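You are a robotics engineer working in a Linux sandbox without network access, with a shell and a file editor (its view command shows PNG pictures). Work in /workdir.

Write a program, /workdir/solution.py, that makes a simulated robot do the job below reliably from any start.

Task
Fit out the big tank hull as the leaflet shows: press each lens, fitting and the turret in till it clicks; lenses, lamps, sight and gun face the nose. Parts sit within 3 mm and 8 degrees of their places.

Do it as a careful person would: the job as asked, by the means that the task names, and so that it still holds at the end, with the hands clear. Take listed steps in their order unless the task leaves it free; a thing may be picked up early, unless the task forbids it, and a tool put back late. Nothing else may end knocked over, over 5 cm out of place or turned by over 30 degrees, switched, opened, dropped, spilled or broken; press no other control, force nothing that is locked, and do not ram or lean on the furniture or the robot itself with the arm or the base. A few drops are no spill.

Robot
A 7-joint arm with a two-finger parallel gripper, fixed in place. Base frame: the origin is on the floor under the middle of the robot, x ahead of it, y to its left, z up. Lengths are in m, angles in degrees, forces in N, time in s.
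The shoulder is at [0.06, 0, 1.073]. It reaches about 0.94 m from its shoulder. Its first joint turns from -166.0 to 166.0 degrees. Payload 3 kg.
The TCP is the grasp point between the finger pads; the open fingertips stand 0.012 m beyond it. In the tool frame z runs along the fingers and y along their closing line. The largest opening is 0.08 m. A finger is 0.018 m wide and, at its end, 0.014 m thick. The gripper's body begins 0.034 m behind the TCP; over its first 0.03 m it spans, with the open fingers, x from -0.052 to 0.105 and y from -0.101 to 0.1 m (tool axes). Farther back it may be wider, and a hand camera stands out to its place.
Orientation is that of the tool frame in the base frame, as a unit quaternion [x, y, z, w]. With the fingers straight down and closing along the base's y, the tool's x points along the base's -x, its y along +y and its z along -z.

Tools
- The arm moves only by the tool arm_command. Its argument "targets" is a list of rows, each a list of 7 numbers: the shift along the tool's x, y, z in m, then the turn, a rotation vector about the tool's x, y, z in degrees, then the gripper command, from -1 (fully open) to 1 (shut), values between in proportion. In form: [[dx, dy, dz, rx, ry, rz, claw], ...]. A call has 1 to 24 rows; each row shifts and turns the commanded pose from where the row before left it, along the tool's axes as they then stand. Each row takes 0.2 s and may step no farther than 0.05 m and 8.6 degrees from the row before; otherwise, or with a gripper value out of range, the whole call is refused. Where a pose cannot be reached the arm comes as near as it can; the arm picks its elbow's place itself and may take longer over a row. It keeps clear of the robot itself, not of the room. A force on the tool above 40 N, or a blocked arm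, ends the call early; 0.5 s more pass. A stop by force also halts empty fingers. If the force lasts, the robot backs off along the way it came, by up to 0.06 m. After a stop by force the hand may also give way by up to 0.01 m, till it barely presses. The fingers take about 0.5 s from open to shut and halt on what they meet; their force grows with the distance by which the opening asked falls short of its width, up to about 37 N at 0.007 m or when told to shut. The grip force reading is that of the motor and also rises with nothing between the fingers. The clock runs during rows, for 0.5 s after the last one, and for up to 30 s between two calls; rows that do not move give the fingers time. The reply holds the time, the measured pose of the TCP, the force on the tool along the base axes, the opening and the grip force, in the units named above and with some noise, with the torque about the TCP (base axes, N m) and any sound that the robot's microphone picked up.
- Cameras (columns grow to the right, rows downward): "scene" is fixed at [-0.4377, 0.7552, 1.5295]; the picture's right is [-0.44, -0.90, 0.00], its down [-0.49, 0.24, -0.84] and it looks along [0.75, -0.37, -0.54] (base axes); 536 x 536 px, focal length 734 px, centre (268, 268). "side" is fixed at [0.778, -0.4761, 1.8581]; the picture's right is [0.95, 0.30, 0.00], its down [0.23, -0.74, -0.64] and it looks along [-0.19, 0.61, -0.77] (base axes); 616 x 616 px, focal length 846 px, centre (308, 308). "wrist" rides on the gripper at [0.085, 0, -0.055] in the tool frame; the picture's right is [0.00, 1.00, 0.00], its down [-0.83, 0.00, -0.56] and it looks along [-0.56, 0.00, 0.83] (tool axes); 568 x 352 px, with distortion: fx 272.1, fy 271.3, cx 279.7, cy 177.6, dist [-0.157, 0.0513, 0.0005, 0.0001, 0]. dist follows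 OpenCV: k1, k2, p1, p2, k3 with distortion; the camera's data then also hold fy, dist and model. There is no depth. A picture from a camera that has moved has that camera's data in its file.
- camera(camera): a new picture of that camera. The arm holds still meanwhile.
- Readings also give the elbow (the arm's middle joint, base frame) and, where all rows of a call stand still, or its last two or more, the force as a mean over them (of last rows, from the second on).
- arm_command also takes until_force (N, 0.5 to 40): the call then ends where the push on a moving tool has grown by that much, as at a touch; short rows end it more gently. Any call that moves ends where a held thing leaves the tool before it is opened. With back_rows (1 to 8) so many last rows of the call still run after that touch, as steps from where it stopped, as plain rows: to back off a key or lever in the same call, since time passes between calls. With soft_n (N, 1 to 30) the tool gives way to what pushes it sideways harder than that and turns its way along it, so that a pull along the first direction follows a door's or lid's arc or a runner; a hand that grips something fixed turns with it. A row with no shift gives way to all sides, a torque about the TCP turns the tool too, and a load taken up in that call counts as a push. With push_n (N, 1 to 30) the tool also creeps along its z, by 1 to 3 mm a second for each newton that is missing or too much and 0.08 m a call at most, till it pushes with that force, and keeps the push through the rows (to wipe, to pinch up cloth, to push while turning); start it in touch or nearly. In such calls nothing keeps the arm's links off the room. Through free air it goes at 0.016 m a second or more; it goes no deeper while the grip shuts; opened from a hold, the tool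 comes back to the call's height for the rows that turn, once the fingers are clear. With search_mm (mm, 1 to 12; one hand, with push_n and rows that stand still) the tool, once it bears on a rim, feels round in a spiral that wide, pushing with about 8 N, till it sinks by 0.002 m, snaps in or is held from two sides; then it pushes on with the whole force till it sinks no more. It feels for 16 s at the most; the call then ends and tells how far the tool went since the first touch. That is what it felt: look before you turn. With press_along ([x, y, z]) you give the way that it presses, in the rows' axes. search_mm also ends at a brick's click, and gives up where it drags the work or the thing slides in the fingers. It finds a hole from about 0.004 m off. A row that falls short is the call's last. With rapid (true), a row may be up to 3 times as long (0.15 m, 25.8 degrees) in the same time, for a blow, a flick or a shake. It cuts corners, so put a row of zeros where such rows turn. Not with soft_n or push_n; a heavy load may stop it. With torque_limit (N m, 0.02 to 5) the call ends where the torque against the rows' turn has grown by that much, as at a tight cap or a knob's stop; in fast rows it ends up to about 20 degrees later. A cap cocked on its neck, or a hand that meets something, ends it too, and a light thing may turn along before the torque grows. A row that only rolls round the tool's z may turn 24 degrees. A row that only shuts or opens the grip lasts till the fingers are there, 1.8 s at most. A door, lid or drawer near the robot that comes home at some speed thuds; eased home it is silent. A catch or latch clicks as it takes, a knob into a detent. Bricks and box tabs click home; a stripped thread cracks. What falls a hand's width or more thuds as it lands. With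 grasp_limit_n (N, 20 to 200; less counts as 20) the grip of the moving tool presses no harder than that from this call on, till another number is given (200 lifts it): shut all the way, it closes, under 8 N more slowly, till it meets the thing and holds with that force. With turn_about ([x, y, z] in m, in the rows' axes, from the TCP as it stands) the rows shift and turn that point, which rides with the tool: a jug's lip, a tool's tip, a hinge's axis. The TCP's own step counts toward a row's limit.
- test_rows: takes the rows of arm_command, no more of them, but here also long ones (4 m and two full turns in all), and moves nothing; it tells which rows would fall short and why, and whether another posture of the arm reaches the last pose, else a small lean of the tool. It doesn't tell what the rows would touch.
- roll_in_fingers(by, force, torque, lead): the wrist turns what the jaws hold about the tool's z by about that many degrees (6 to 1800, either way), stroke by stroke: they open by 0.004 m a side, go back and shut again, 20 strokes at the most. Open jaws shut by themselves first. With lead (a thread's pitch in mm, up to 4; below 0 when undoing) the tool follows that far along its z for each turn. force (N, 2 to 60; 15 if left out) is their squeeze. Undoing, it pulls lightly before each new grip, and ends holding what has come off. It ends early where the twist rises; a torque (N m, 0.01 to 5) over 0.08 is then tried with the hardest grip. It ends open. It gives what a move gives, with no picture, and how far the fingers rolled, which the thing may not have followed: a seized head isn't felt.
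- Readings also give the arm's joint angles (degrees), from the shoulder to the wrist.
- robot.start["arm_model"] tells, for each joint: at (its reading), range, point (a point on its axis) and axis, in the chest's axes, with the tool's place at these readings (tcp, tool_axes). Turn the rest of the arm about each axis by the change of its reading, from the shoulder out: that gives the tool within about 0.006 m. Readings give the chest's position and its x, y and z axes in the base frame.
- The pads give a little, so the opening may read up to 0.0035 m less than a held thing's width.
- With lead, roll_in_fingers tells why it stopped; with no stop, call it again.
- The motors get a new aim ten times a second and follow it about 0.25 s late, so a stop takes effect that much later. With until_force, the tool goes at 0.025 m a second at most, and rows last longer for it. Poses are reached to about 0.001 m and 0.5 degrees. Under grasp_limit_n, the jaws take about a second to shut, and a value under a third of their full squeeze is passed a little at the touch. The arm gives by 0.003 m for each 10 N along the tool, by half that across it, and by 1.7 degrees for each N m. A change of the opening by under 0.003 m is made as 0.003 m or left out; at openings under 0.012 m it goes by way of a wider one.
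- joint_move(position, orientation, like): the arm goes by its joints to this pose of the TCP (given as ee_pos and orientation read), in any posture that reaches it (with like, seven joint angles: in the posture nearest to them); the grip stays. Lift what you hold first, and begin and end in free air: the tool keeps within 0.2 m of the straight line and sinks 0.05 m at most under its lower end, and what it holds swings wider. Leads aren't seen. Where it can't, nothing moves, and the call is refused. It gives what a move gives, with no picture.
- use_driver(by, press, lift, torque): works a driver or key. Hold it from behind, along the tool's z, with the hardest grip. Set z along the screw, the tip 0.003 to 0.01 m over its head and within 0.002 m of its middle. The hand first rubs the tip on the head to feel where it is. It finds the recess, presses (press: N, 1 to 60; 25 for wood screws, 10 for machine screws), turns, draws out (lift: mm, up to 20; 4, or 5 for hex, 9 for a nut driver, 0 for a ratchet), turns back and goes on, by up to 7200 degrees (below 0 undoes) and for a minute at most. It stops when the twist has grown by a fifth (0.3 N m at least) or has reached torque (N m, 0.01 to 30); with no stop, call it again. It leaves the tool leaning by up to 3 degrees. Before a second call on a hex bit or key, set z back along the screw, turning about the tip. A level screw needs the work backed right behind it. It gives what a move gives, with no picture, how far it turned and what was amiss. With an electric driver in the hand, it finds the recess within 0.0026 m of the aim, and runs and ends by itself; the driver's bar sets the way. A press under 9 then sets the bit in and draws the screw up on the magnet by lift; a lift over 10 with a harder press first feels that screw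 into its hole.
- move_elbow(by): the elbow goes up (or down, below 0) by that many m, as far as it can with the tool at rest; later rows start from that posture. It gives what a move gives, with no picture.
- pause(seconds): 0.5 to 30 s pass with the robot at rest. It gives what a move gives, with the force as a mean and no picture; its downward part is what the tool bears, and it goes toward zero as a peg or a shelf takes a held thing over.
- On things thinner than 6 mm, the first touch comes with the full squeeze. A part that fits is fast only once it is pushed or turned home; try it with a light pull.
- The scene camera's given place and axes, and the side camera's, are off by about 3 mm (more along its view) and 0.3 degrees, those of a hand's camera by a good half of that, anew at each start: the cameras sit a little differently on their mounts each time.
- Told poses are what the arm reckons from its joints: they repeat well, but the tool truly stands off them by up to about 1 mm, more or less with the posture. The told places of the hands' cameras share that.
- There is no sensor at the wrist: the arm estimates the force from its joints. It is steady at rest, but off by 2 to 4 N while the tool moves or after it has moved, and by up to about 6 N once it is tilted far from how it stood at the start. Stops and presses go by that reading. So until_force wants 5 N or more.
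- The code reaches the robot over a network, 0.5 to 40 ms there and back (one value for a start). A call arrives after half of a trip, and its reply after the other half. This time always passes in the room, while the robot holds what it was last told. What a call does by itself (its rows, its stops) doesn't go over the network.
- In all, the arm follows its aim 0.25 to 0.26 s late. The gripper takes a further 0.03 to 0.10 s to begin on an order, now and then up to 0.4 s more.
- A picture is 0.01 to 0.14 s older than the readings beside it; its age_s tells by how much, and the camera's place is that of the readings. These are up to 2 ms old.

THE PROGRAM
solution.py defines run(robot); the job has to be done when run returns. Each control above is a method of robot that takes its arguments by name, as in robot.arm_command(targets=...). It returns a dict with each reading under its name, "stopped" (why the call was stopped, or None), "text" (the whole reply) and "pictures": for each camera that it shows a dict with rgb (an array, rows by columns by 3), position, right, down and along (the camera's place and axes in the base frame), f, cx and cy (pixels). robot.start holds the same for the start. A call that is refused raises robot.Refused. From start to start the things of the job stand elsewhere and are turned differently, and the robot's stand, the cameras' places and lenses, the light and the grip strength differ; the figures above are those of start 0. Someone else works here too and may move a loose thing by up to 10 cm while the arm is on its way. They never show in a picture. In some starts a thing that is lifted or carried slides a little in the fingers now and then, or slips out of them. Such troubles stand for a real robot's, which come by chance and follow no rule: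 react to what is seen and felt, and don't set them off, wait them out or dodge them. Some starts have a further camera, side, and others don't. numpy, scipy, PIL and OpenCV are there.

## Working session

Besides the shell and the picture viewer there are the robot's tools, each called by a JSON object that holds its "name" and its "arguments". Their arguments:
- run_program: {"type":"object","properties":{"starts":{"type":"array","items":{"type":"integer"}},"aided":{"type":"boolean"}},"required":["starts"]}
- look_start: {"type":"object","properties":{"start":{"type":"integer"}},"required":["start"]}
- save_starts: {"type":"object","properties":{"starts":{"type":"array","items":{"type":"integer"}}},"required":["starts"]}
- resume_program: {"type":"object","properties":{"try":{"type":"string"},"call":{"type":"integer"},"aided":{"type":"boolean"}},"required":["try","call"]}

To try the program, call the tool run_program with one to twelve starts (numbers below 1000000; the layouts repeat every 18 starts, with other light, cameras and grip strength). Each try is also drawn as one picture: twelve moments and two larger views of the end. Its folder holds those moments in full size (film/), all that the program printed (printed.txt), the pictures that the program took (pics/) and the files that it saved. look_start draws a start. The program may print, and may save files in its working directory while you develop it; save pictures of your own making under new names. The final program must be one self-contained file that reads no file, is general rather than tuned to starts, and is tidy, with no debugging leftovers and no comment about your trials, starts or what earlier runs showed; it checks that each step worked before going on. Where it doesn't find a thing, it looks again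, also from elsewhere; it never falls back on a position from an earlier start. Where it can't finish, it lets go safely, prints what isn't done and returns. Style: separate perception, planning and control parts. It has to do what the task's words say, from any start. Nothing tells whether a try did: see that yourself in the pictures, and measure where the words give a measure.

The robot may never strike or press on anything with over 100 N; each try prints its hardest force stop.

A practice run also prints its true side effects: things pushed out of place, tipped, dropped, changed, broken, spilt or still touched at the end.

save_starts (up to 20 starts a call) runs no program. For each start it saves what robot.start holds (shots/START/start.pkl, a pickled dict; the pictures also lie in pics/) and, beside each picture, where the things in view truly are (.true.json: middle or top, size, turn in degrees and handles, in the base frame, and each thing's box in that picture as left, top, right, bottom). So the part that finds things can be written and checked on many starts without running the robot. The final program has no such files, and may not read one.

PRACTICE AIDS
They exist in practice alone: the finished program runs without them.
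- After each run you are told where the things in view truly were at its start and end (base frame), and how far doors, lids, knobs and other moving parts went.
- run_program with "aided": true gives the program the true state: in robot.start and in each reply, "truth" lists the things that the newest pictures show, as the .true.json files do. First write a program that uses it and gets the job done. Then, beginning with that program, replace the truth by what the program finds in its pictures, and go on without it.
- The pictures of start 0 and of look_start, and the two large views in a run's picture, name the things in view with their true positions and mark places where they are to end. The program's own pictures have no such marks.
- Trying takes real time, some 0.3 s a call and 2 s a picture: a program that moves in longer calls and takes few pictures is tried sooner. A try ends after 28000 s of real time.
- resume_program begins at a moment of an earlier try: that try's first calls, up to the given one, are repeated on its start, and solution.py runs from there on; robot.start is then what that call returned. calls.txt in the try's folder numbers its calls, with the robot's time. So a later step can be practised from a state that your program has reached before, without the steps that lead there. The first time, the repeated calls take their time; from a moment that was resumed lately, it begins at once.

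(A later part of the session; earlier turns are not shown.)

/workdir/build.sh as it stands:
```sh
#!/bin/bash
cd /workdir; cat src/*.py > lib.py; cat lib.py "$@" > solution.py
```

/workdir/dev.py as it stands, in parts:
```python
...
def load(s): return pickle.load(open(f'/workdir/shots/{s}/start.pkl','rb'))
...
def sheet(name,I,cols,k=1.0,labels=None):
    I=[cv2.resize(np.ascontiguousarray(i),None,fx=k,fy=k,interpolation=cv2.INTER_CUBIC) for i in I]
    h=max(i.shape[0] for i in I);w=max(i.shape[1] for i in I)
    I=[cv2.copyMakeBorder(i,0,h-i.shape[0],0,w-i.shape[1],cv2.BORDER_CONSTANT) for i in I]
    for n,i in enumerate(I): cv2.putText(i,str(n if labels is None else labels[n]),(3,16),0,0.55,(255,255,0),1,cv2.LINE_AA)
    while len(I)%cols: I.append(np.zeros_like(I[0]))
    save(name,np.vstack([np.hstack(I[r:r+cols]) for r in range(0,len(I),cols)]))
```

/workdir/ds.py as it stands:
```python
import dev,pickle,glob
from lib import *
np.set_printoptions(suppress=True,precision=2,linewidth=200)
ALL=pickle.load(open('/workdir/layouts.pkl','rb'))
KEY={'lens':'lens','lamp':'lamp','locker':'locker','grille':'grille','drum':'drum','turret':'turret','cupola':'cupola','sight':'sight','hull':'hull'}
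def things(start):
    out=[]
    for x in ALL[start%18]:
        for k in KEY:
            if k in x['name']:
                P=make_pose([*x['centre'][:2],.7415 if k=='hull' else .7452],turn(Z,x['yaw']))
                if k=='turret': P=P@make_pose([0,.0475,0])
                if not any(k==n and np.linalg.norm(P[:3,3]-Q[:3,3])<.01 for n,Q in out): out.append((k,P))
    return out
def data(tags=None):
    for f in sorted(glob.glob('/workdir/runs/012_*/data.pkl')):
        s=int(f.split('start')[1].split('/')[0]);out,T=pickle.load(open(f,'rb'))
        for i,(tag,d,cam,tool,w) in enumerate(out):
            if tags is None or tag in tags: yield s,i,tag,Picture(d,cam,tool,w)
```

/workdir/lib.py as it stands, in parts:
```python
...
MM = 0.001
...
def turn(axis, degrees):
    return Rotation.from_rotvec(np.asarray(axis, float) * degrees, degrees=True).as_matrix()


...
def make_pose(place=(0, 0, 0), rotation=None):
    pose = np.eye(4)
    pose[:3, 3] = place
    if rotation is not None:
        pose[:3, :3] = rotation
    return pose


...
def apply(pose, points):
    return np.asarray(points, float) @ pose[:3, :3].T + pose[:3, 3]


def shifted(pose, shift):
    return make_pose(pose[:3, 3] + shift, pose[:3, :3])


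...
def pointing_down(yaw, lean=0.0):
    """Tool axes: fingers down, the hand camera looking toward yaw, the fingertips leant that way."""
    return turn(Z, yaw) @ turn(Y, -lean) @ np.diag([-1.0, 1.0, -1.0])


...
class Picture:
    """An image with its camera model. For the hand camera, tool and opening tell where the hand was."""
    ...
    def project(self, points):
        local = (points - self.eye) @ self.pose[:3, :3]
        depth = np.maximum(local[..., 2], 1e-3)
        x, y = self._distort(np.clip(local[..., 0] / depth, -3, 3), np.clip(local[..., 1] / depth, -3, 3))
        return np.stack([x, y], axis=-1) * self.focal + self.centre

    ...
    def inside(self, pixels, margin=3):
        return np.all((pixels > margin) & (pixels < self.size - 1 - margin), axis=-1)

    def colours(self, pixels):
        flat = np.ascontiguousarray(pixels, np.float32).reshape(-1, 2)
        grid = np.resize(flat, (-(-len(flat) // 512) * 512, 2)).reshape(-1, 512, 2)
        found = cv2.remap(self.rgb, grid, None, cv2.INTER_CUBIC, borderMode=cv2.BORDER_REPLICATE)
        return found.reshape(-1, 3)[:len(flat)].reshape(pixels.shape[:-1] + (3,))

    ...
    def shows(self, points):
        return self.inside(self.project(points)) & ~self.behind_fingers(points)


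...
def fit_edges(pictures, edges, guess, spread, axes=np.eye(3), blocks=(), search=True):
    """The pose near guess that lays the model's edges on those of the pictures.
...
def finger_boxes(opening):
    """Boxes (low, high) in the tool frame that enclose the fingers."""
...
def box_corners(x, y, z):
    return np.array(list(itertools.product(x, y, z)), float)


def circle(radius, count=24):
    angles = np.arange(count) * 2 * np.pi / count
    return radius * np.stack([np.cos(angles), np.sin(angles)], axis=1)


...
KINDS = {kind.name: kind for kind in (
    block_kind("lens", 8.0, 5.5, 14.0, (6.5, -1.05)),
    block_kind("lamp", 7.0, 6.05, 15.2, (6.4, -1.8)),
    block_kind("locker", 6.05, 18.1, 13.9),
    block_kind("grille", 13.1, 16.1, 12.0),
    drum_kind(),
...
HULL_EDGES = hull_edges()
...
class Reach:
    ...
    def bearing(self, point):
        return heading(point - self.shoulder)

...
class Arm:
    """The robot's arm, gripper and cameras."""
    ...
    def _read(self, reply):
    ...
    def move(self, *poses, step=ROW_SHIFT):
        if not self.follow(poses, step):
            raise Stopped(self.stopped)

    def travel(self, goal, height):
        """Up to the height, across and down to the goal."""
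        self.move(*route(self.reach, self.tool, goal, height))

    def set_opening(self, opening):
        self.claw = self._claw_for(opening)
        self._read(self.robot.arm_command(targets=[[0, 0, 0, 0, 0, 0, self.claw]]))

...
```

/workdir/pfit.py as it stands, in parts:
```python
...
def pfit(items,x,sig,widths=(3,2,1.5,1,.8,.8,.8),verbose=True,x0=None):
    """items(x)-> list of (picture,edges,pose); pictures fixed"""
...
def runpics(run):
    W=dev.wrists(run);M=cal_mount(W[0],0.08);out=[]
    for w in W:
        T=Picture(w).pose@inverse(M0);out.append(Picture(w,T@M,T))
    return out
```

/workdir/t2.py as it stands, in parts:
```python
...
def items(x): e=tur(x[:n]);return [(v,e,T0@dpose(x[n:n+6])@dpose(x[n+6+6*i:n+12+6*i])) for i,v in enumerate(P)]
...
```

View /workdir/v/a.png

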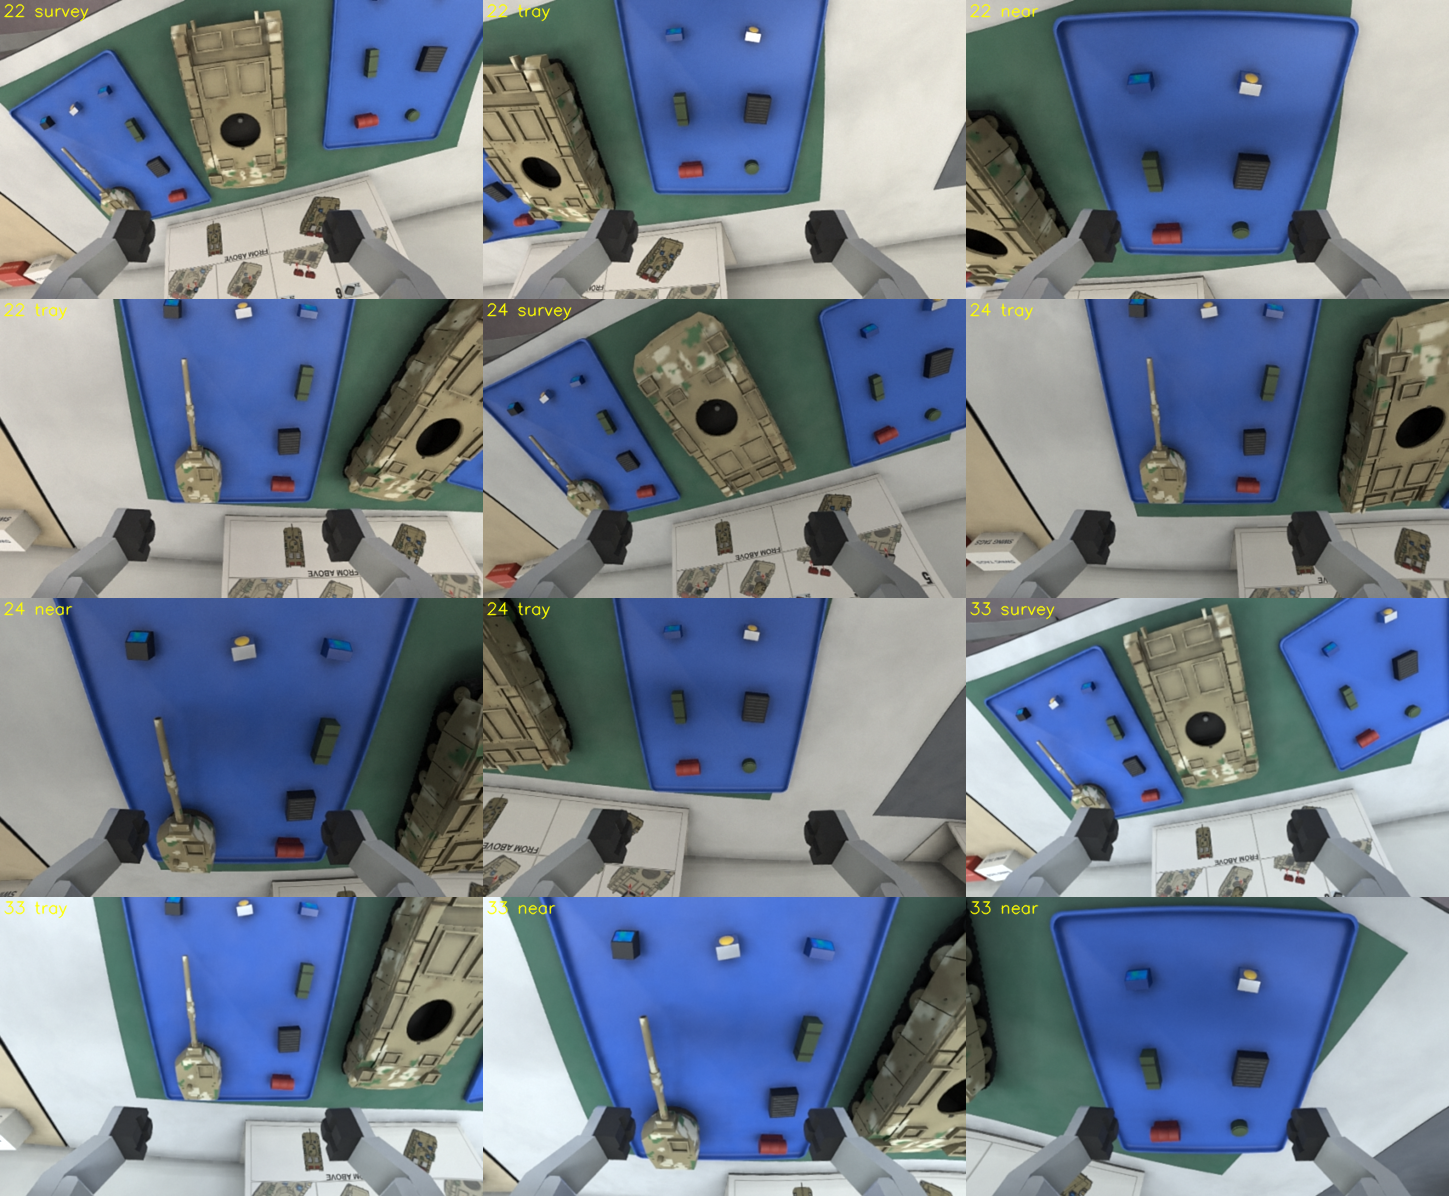

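```bash
cd /workdir && cat > c1.py <<'EOF'
from ds import *
import collections
def feat(c): c=np.asarray(c,float)+4;return np.stack([np.log(c[...,0]/c[...,1]),np.log(c[...,2]/c[...,1]),np.log(c.mean(-1))],-1)
S=collections.defaultdict(list);crops=collections.defaultdict(list)
for s,i,tag,p in data():
    # finger grey
    fp=np.array([[.010,sd*(p.opening/2+y),z] for sd in (1,-1) for y,z in ((.016,-.016),(.019,-.024),(.018,-.02))])
    g=p.colours(p.project(apply(p.tool,fp)));ref=feat(np.median(g,0))
    if i==0: print(s,np.median(g,0),ref)
    if tag not in('near','tray'): continue
    for k,P in things(s):
        if k in('hull',): continue
        if k=='turret' and s==19: continue
        K=KINDS[k];C=apply(P,K.corners)
        if not p.shows(C).all(): continue
        h=K.size[2]
        pts={'top':[[0,K.size[1]*.2,h]]}
        if k in('lens','lamp','sight'): pts['slope']=[[0,-K.size[1]*.32,h*.75]];pts['front']=[[0,-K.size[1]/2,.0035]]
        if k=='lens': pts['tray']=[[.025,0,0]];pts['shadow']=[[0,-.008,0]]
        for n,q in pts.items(): S[k+' '+n].append(feat(p.colours(p.project(apply(P,q)))[0])-ref)
        if tag=='near' and k in('lens','sight','lamp'):
            u=p.project(C).mean(0).astype(int);crops[k].append(cv2.getRectSubPix(p.rgb,(44,44),tuple(map(float,u))).astype(np.uint8))
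for k,v in S.items(): v=np.array(v);print('%-14s'%k,len(v),np.percentile(v,3,axis=0),np.median(v,0),np.percentile(v,97,axis=0))
dev.sheet('a',crops['lens'][:16]+crops['sight'][:4]+crops['lamp'][:4],8,4)
EOF
python c1.py
```

```text
18 [116.25 115.81 117.12] [0.   0.01 4.79]
19 [111.52 114.7  117.66] [-0.03  0.02  4.78]
20 [137.74 139.61 141.49] [-0.01  0.01  4.97]
21 [129.08 122.   119.35] [ 0.05 -0.02  4.85]
22 [135.58 135.41 135.74] [0.   0.   4.94]
23 [125.2  125.91 125.23] [-0.01 -0.01  4.86]
24 [110.91 113.51 114.52] [-0.02  0.01  4.76]
25 [117.42 118.72 121.96] [-0.01  0.03  4.82]
26 [145.12 144.49 141.32] [ 0.   -0.02  4.99]
27 [117.62 123.61 126.42] [-0.05  0.02  4.84]
28 [128.83 118.78 115.45] [ 0.08 -0.03  4.83]
33 [142.73 152.99 164.25] [-0.07  0.07  5.06]
lens top       36 [-0.37  0.32 -0.62] [-0.18  0.48 -0.4 ] [-0.09  0.63 -0.15]
lens slope     36 [-3.2   0.12 -0.58] [-2.8   0.25 -0.51] [-1.79  0.37 -0.4 ]
lens front     36 [-1.64  0.33 -1.12] [-0.83  0.51 -0.65] [-0.38  0.74 -0.41]
lens tray      36 [-0.36  0.5  -0.38] [-0.32  0.54 -0.24] [-0.29  0.57 -0.14]
lens shadow    36 [-0.37  0.47 -0.63] [-0.29  0.53 -0.49] [-0.23  0.61 -0.33]
lamp top       32 [-0.01 -0.03  0.1 ] [ 0.01 -0.    0.32] [0.03 0.02 0.62]
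lamp slope     32 [ 0.16 -0.84 -0.11] [ 0.2  -0.77 -0.02] [ 0.22 -0.58  0.12]
lamp front     32 [-0.24 -0.37 -0.73] [-0.03  0.27 -0.52] [0.14 0.53 0.  ]
locker top     36 [-0.18 -0.33 -0.84] [-0.12 -0.28 -0.71] [-0.1  -0.24 -0.58]
grille top     39 [-0.03 -0.05 -1.09] [ 0.01 -0.01 -0.84] [ 0.03  0.02 -0.71]
drum top       54 [ 0.17 -0.15 -0.79] [ 0.58  0.23 -0.45] [ 0.82  0.46 -0.2 ]
cupola top     36 [-0.18 -0.37 -0.93] [-0.15 -0.29 -0.64] [-0.11 -0.16 -0.51]
sight top      7 [-0.01 -0.03 -0.92] [ 0.01 -0.01 -0.79] [ 0.04  0.   -0.75]
sight slope    7 [-3.49  0.14 -0.55] [-3.16  0.28 -0.46] [-2.53  0.37 -0.44]
sight front    7 [-1.39  0.35 -1.12] [-0.62  0.46 -0.91] [-0.23  0.47 -0.55]
turret top     12 [ 0.07 -0.32 -0.37] [ 0.1  -0.27 -0.16] [ 0.12 -0.25 -0.09]
```

View /workdir/v/a.png

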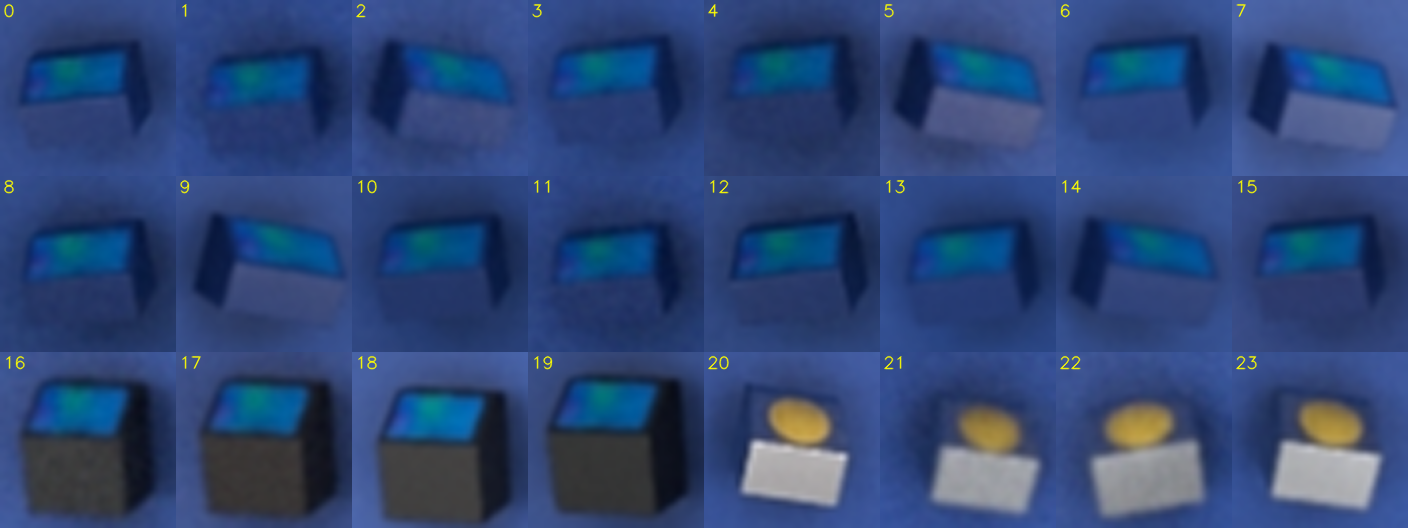

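```bash
cd /workdir && cat > x5.py <<'EOF'
np.set_printoptions(suppress=True,precision=2,linewidth=200)
def run(robot):
    a=Arm(robot);c=np.array([.39,.69,.74]);yaw=a.reach.bearing(c)
    a.travel(make_pose(c+Z*.1,pointing_down(yaw)),1.0)
    def touch(tag,R,w,z0):
        a.set_opening(w)
        a.travel(make_pose(c+Z*.09,R),.86);a.move(make_pose(c+Z*z0,R))
        f0=a.force[2]
        for k in range(60):
            a.robot and a._read(robot.arm_command(targets=[[*map(float,a.tool[:3,:3].T@(-Z*.001)),0,0,0,a.claw]]))
            if a.force[2]-f0>4 or a.stopped: break
        print(tag,'height %.1f'%((a.tool[2,3]-.74)*1e3),'F',a.force,'tq',robot.pause(seconds=.5)['wrist_torque'],a.tool[:3,2],a.joints)
        a.move(shifted(a.tool,Z*.03))
    touch('closed',pointing_down(yaw),0,.017)
    touch('lean20',pointing_down(yaw,20),.02,.02)
    touch('lean30',pointing_down(yaw,30),.02,.028)
    touch('lean40',pointing_down(yaw,40),.02,.046)
    t=turn(Z,yaw)@Y
    touch('side12',turn(t,-12)@pointing_down(yaw+90),.02,.022)
    touch('side30',turn(t,-30)@pointing_down(yaw+90),.02,.03)
    touch('lean-40',pointing_down(yaw+180,-40),.02,.02)
    touch('lean-55',pointing_down(yaw+180,-55),.02,.03)
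EOF
./build.sh x5.py
```

```text
(no output)
```

{"name": "run_program", "arguments": {"starts": [40], "aided": true}}

```text
start 40: the program ran to its end; ended at 116 s after 133 calls; force stops 0; side effects: none; picture: runs/013_start40/film.png
truly, at the start (base frame, m): big tank hull middle [0.663, 0.305, 0.769], turned 124.0 degrees; foil lens block middle [0.452, 0.383, 0.752], turned -53.0 degrees; foil lens block middle [0.718, 0.12, 0.752], turned -46.0 degrees; model headlamp middle [0.411, 0.446, 0.753], turned -65.0 degrees; model headlamp middle [0.764, 0.081, 0.753], turned -30.0 degrees; big stowage locker middle [0.519, 0.427, 0.752], turned -54.0 degrees; big stowage locker middle [0.76, 0.177, 0.752], turned -44.0 degrees; engine grille middle [0.472, 0.498, 0.752], turned -62.0 degrees; engine grille middle [0.814, 0.229, 0.752], turned -36.0 degrees; model fuel drum middle [0.587, 0.477, 0.756], turned -51.0 degrees; model fuel drum middle [0.859, 0.28, 0.756], turned -45.0 degrees; big gun turret middle [0.891, 0.147, 0.767], turned -40.0 degrees; foil gun sight middle [0.812, 0.037, 0.753], turned -45.0 degrees; round cupola middle [0.543, 0.544, 0.751], turned -57.0 degrees
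truly, at the end (base frame, m): big tank hull middle [0.663, 0.305, 0.769], turned 124.0 degrees; foil lens block middle [0.452, 0.383, 0.752], turned -53.0 degrees; foil lens block middle [0.718, 0.12, 0.752], turned -46.0 degrees; model headlamp middle [0.411, 0.446, 0.753], turned -65.0 degrees; model headlamp middle [0.764, 0.081, 0.753], turned -30.0 degrees; big stowage locker middle [0.519, 0.427, 0.752], turned -54.0 degrees; big stowage locker middle [0.76, 0.177, 0.752], turned -44.0 degrees; engine grille middle [0.472, 0.498, 0.752], turned -62.0 degrees; engine grille middle [0.814, 0.229, 0.752], turned -36.0 degrees; model fuel drum middle [0.587, 0.477, 0.756], turned -51.0 degrees; model fuel drum middle [0.859, 0.28, 0.756], turned -45.0 degrees; big gun turret middle [0.891, 0.147, 0.767], turned -40.0 degrees; foil gun sight middle [0.812, 0.037, 0.753], turned -45.0 degrees; round cupola middle [0.543, 0.544, 0.751], turned -57.0 degrees; blue kitting tray middle [0.498, 0.467, 0.747], turned -57.0 degrees
closed height 12.2 F [ 0.  -1.7  6. ] tq [-0.03, 0.05, -0.03] [ 0.  0. -1.] [ 54.4  67.4  16.4  60.9 -18.9  54.    7.7]
lean20 height 14.2 F [ 0.5 -0.9  6.1] tq [-0.13, 0.02, 0.12] [ 0.15  0.31 -0.94] [ 53.5  59.   11.9  83.4 -24.4  19.5  15.5]
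lean30 height 15.0 F [ 0.7 -0.7  5.3] tq [0.01, 0.07, 0.17] [ 0.22  0.45 -0.86] [ 57.3  58.5   5.1  88.6 -27.3   3.3  21.1]
lean40 height 22.7 F [2.2 1.  6.3] tq [-0.47, 0.29, 0.37] [ 0.27  0.58 -0.77] [ 64.   59.1  -4.3  91.4 -26.  -11.3  25.5]
side12 height 16.8 F [ 0.9 -0.6  6.5] tq [-0.15, 0.12, 0.12] [ 0.09  0.19 -0.98] [ 38.3  67.   35.5  74.9 -48.9  40.4 -66.4]
side30 height 22.6 F [ 1.8 -0.5  6.5] tq [-0.19, 0.1, 0.3] [ 0.22  0.45 -0.87] [ 40.2  62.3  25.   84.2 -66.5  14.4 -45.3]
lean-40 height 14.8 F [ 1.1 -0.3  6.3] tq [-0.14, 0.05, 0.1] [ 0.28  0.58 -0.76] [  36.5   66.6   28.5   79.7 -103.4   10.5 -104.9]
lean-55 height 16.1 F [2.  0.8 7.1] tq [-0.57, 0.35, 0.3] [ 0.35  0.74 -0.58] [  28.1   71.6   41.9   80.5 -153.5   18.9  -67.9]
```

```bash
cd /workdir && cat > h2.py <<'EOF'
from ds import *
import pfit
I=[]
def ortho(p,H,z,k=3.2):
    u,v=np.meshgrid(np.arange(-130*k,130*k)/k,np.arange(-70*k,70*k)/k)
    P=apply(H,np.stack([v,u,np.full_like(u,z)],-1)*MM);px=p.project(P);im=np.clip(p.colours(px)*p.inside(px)[...,None],0,255).astype(np.uint8)
    for y in range(-120,130,20): cv2.line(im,(int((y+130)*k),0),(int((y+130)*k),8),(255,255,0));cv2.putText(im,str(y),(int((y+130)*k)-10,20),0,.35,(255,255,0))
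    for x in range(-60,70,20): cv2.line(im,(0,int((x+70)*k)),(8,int((x+70)*k)),(255,255,0));cv2.putText(im,str(x),(10,int((x+70)*k)+4),0,.35,(255,255,0))
    return im
for s,i,tag,p in data(['hull']):
    if s in (26,22):
        H=[P for k,P in things(s) if k=='hull'][0];f=fit_edges([p],HULL_EDGES,H,[.002,.002,.001,.1,.1,1]);print(s,f.support,f.pieces);I.append(ortho(p,f.pose,51))
W=pfit.runpics('010');import re
names=sorted(glob.glob('runs/010*/pics/*wrist.png'));idx={int(n.split('/')[-1][:3]):i for i,n in enumerate(names)}
p=W[idx[211]];H=[P for k,P in things(8) if k=='hull'][0];f=fit_edges([p],HULL_EDGES,H,[.002,.002,.001,.1,.1,1]);H=f.pose;print(f.support)
im=cv2.resize(p.rgb.astype(np.uint8)[90:300,200:480],None,fx=3,fy=3,interpolation=cv2.INTER_CUBIC)
for y,z,c in ((80,51,(255,0,0)),(90,51,(255,255,0)),(90,43,(0,255,255)),(115,43,(255,0,255))):
    q=((p.project(apply(H,np.array([[x,y,z] for x in np.linspace(-42,42,15)])*MM))-[200,90])*3+1).astype(int)
    for a in q: cv2.circle(im,tuple(a),1,c,-1)
I.append(im)
dev.sheet('a',I,2)
print([x for x in ALL[8] if 'hull' in x['name']])
EOF
python h2.py
```

```text
22 0.8681948424068768 349
26 0.926509186351706 381
0.5656565656565656
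[{'name': 'big tank hull', 'centre': [0.505, 0.32, 0.769], 'size': [0.12, 0.25, 0.056], 'yaw': -50.0, 'tilt': 0, 'foot_top_z': [0.742, 0.797], 'box': [347, 70, 480, 226]}]
```

View /workdir/v/a.png

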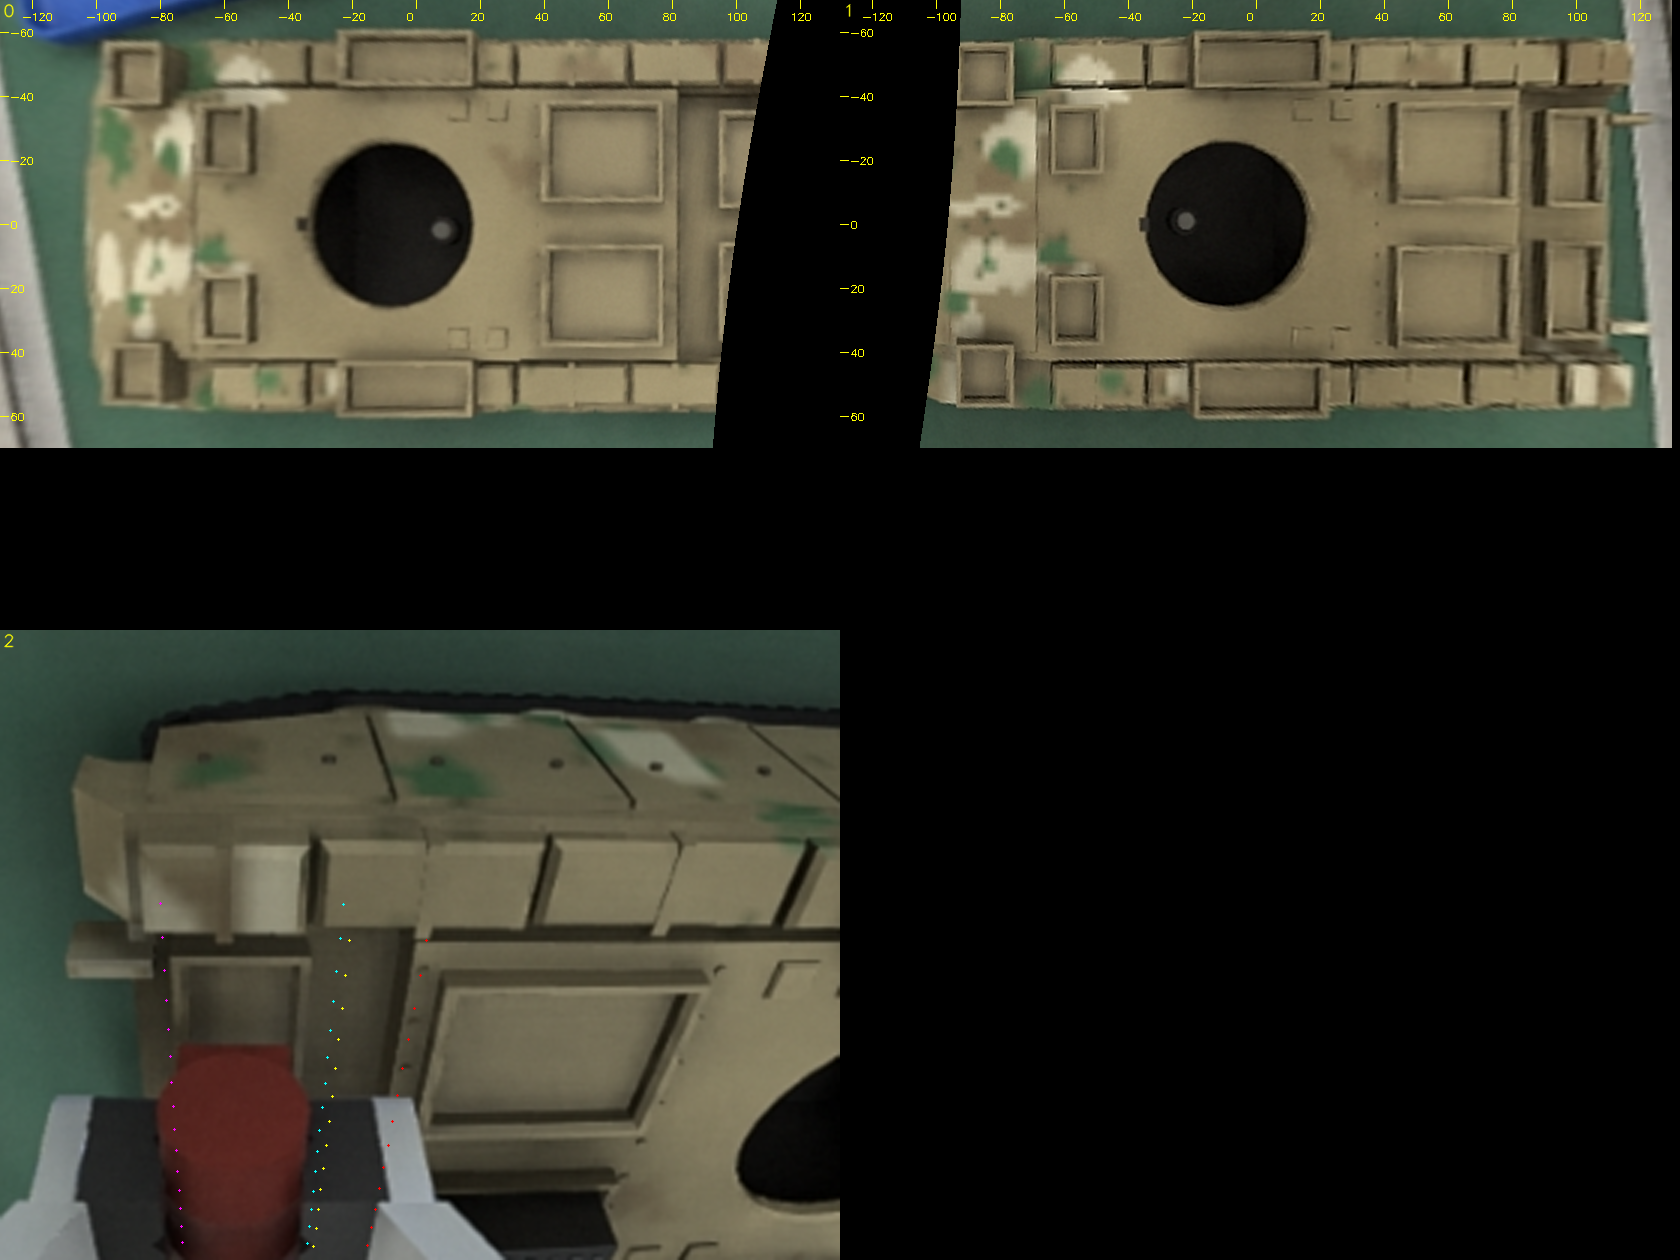

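```bash
cd /workdir && cat > c2.py <<'EOF'
from ds import *
import collections,pfit
def feat(c): c=np.asarray(c,float)+4;return np.stack([np.log(c[...,0]/c[...,1]),np.log(c[...,2]/c[...,1]),np.log(c.mean(-1))],-1)
def ref(p):
    fp=np.array([[.010,sd*(p.opening/2+y),z] for sd in (1,-1) for y,z in ((.016,-.016),(.019,-.024),(.018,-.02))])
    return feat(np.median(p.colours(p.project(apply(p.tool,fp))),0))
F=[]
for s,i,tag,p in data(): F.append((feat(cv2.GaussianBlur(p.rgb,(0,0),.7))-ref(p))[:230:3,::3].reshape(-1,3))
F=np.concatenate(F)
def hist(x,y,rx,ry):
    h=np.histogram2d(y,x,bins=(400,500),range=(ry,rx))[0];im=cv2.applyColorMap((np.log1p(h)/np.log1p(h.max())*255).astype(np.uint8),cv2.COLORMAP_INFERNO)[...,::-1].copy()
    for t in np.arange(-2,2.01,.25):
        u=int((t-rx[0])/(rx[1]-rx[0])*500);v=int((t-ry[0])/(ry[1]-ry[0])*400)
        cv2.putText(im,'%g'%t,(u-5,395),0,.35,(0,255,255));cv2.line(im,(u,375),(u,383),(0,255,255));cv2.putText(im,'%g'%t,(0,v+3),0,.35,(0,255,255))
    return im
dev.sheet('a',[hist(F[:,0],F[:,1],(-1.3,1.2),(-1,1)),hist(F[:,0],F[:,2],(-1.3,1.2),(-2.2,.8)),hist(F[:,1],F[:,2],(-1.2,1.2),(-2.2,.8))],3,labels=['a,b','a,l','b,l'])
EOF
python c2.py
```

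```text
(no output)
```

View /workdir/v/a.png

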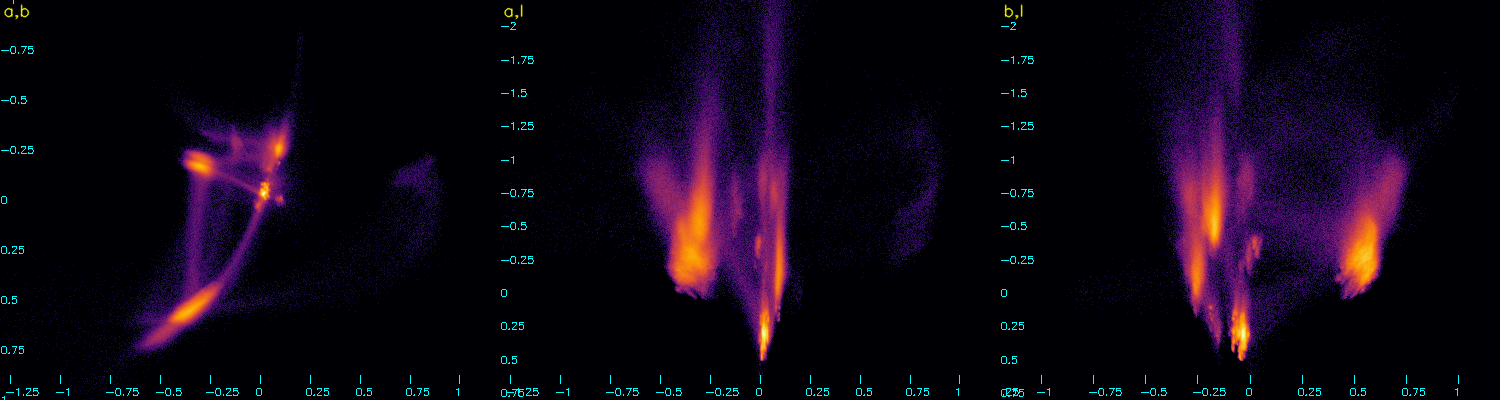

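```bash
cd /workdir && cat > src/25_colours.py <<'EOF'


# ======================================================================== perception: colours and painted models

# For each material: log(red/green), log(blue/green) and log(lightness) against the fingers' grey, then their spreads.
MATERIALS = {
    "tray": ((-0.36, 0.56, -0.40), (0.12, 0.12, 0.35)),
    "navy": ((-0.55, 0.65, -1.20), (0.25, 0.22, 0.22)),
    "foil": ((-1.20, 0.25, -0.50), (0.20, 0.30, 0.35)),
    "mat": ((-0.30, -0.18, -0.80), (0.06, 0.06, 0.50)),
    "olive": ((-0.13, -0.28, -0.95), (0.06, 0.09, 0.50)),
    "tan": ((0.09, -0.26, -0.40), (0.05, 0.08, 0.50)),
    "dark": ((0.02, -0.03, -1.45), (0.09, 0.10, 0.50)),
    "white": ((0.01, -0.03, 0.15), (0.06, 0.07, 0.30)),
    "yellow": ((0.20, -0.75, 0.00), (0.10, 0.20, 0.30)),
    "red": ((0.72, -0.10, -0.80), (0.20, 0.20, 0.50)),
    "other": ((0.00, 0.00, -0.50), (0.60, 0.60, 1.20))}


def log_colour(rgb):
    red, green, blue = np.moveaxis(np.maximum(rgb, 0.0) + 4.0, -1, 0)
    return np.stack([np.log(red / green), np.log(blue / green), np.log((red + green + blue) / 3)], axis=-1)


def reference_grey(picture):
    """The fingers' grey: seen directly by the hand camera, else judged from the white of table and walls."""
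    if picture.tool is None:
        colours = log_colour(picture.rgb[::4, ::4]).reshape(-1, 3)
        return np.median(colours[colours[:, 2] >= np.percentile(colours[:, 2], 75)], axis=0) - [0.01, -0.03, 0.35]
    spots = [(10 * MM, side * (picture.opening / 2 + y * MM), z * MM)
             for side in (1, -1) for y, z in ((16, -16), (18, -20), (19, -24))]
    return log_colour(np.median(picture.colours(picture.project(apply(picture.tool, spots))), axis=0))


class Paint:
    """For each pixel of a picture, how likely it shows each material."""

    def __init__(self, picture):
        self.picture = picture
        colour = log_colour(cv2.GaussianBlur(picture.rgb, (0, 0), 0.6)) - reference_grey(picture)
        colour[..., 0] = np.maximum(colour[..., 0], -1.2)
        odds = np.stack([np.exp(-0.5 * (((colour - mean) / spread) ** 2).sum(axis=-1)) / np.prod(spread) + 1e-12
                         for mean, spread in MATERIALS.values()])
        self.shares = dict(zip(MATERIALS, (odds / odds.sum(axis=0)).astype(np.float32)))
        self.open_view = np.ones(colour.shape[:2], np.float32)
        if picture.tool is not None:
            for low, high in finger_boxes(picture.opening):
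                corners = picture.project(apply(picture.tool, box_corners(*zip(low, high))))
                cv2.fillConvexPoly(self.open_view, cv2.convexHull(np.rint(corners).astype(np.int32)), 0.0)

    def of(self, materials):
        return sum(self.shares[name] for name in materials.split()) * self.open_view

    def at(self, materials, points):
        """The materials' share where the points show; zero outside the picture."""
        pixels = self.picture.project(points)
        columns, rows = np.moveaxis(np.clip(np.rint(pixels).astype(int), 0, self.picture.size - 1), -1, 0)
        return self.of(materials)[rows, columns] * self.picture.inside(pixels, 0)
EOF
./build.sh && cat > c3.py <<'EOF'
from ds import *
import pfit
COL=dict(tray=(60,90,220),navy=(0,0,90),foil=(0,255,255),mat=(0,120,80),olive=(150,255,0),tan=(200,160,100),dark=(0,0,0),white=(255,255,255),yellow=(255,255,0),red=(255,0,0),other=(255,0,255))
def cmap(p):
    q=Paint(p);return (sum(q.shares[k][...,None]*np.array(c) for k,c in COL.items())*(.4+.6*q.open_view[...,None])).astype(np.uint8)
if __name__=='__main__':
    D=list(data());I=[cmap(x[3]) for x in D if (x[0],x[1]) in ((22,0),(24,3),(33,3),(28,3))]
    W=pfit.runpics('010');names=sorted(glob.glob('runs/010*/pics/*wrist.png'));idx={int(n.split('/')[-1][:3]):i for i,n in enumerate(names)}
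    for n,w in ((7,.036),(15,.0151),(47,.034),(55,.013),(85,.032),(360,.021)):
        p=W[idx[n]];p.opening=w;I.append(cmap(p))
    I+=[cmap(Picture(dev.load(s)['pictures'][c]))[:352,:568] for s,c in ((15,'scene'),(4,'side'))]
    dev.sheet('a',I,3,.85)
EOF
python c3.py
```

```text
(no output)
```

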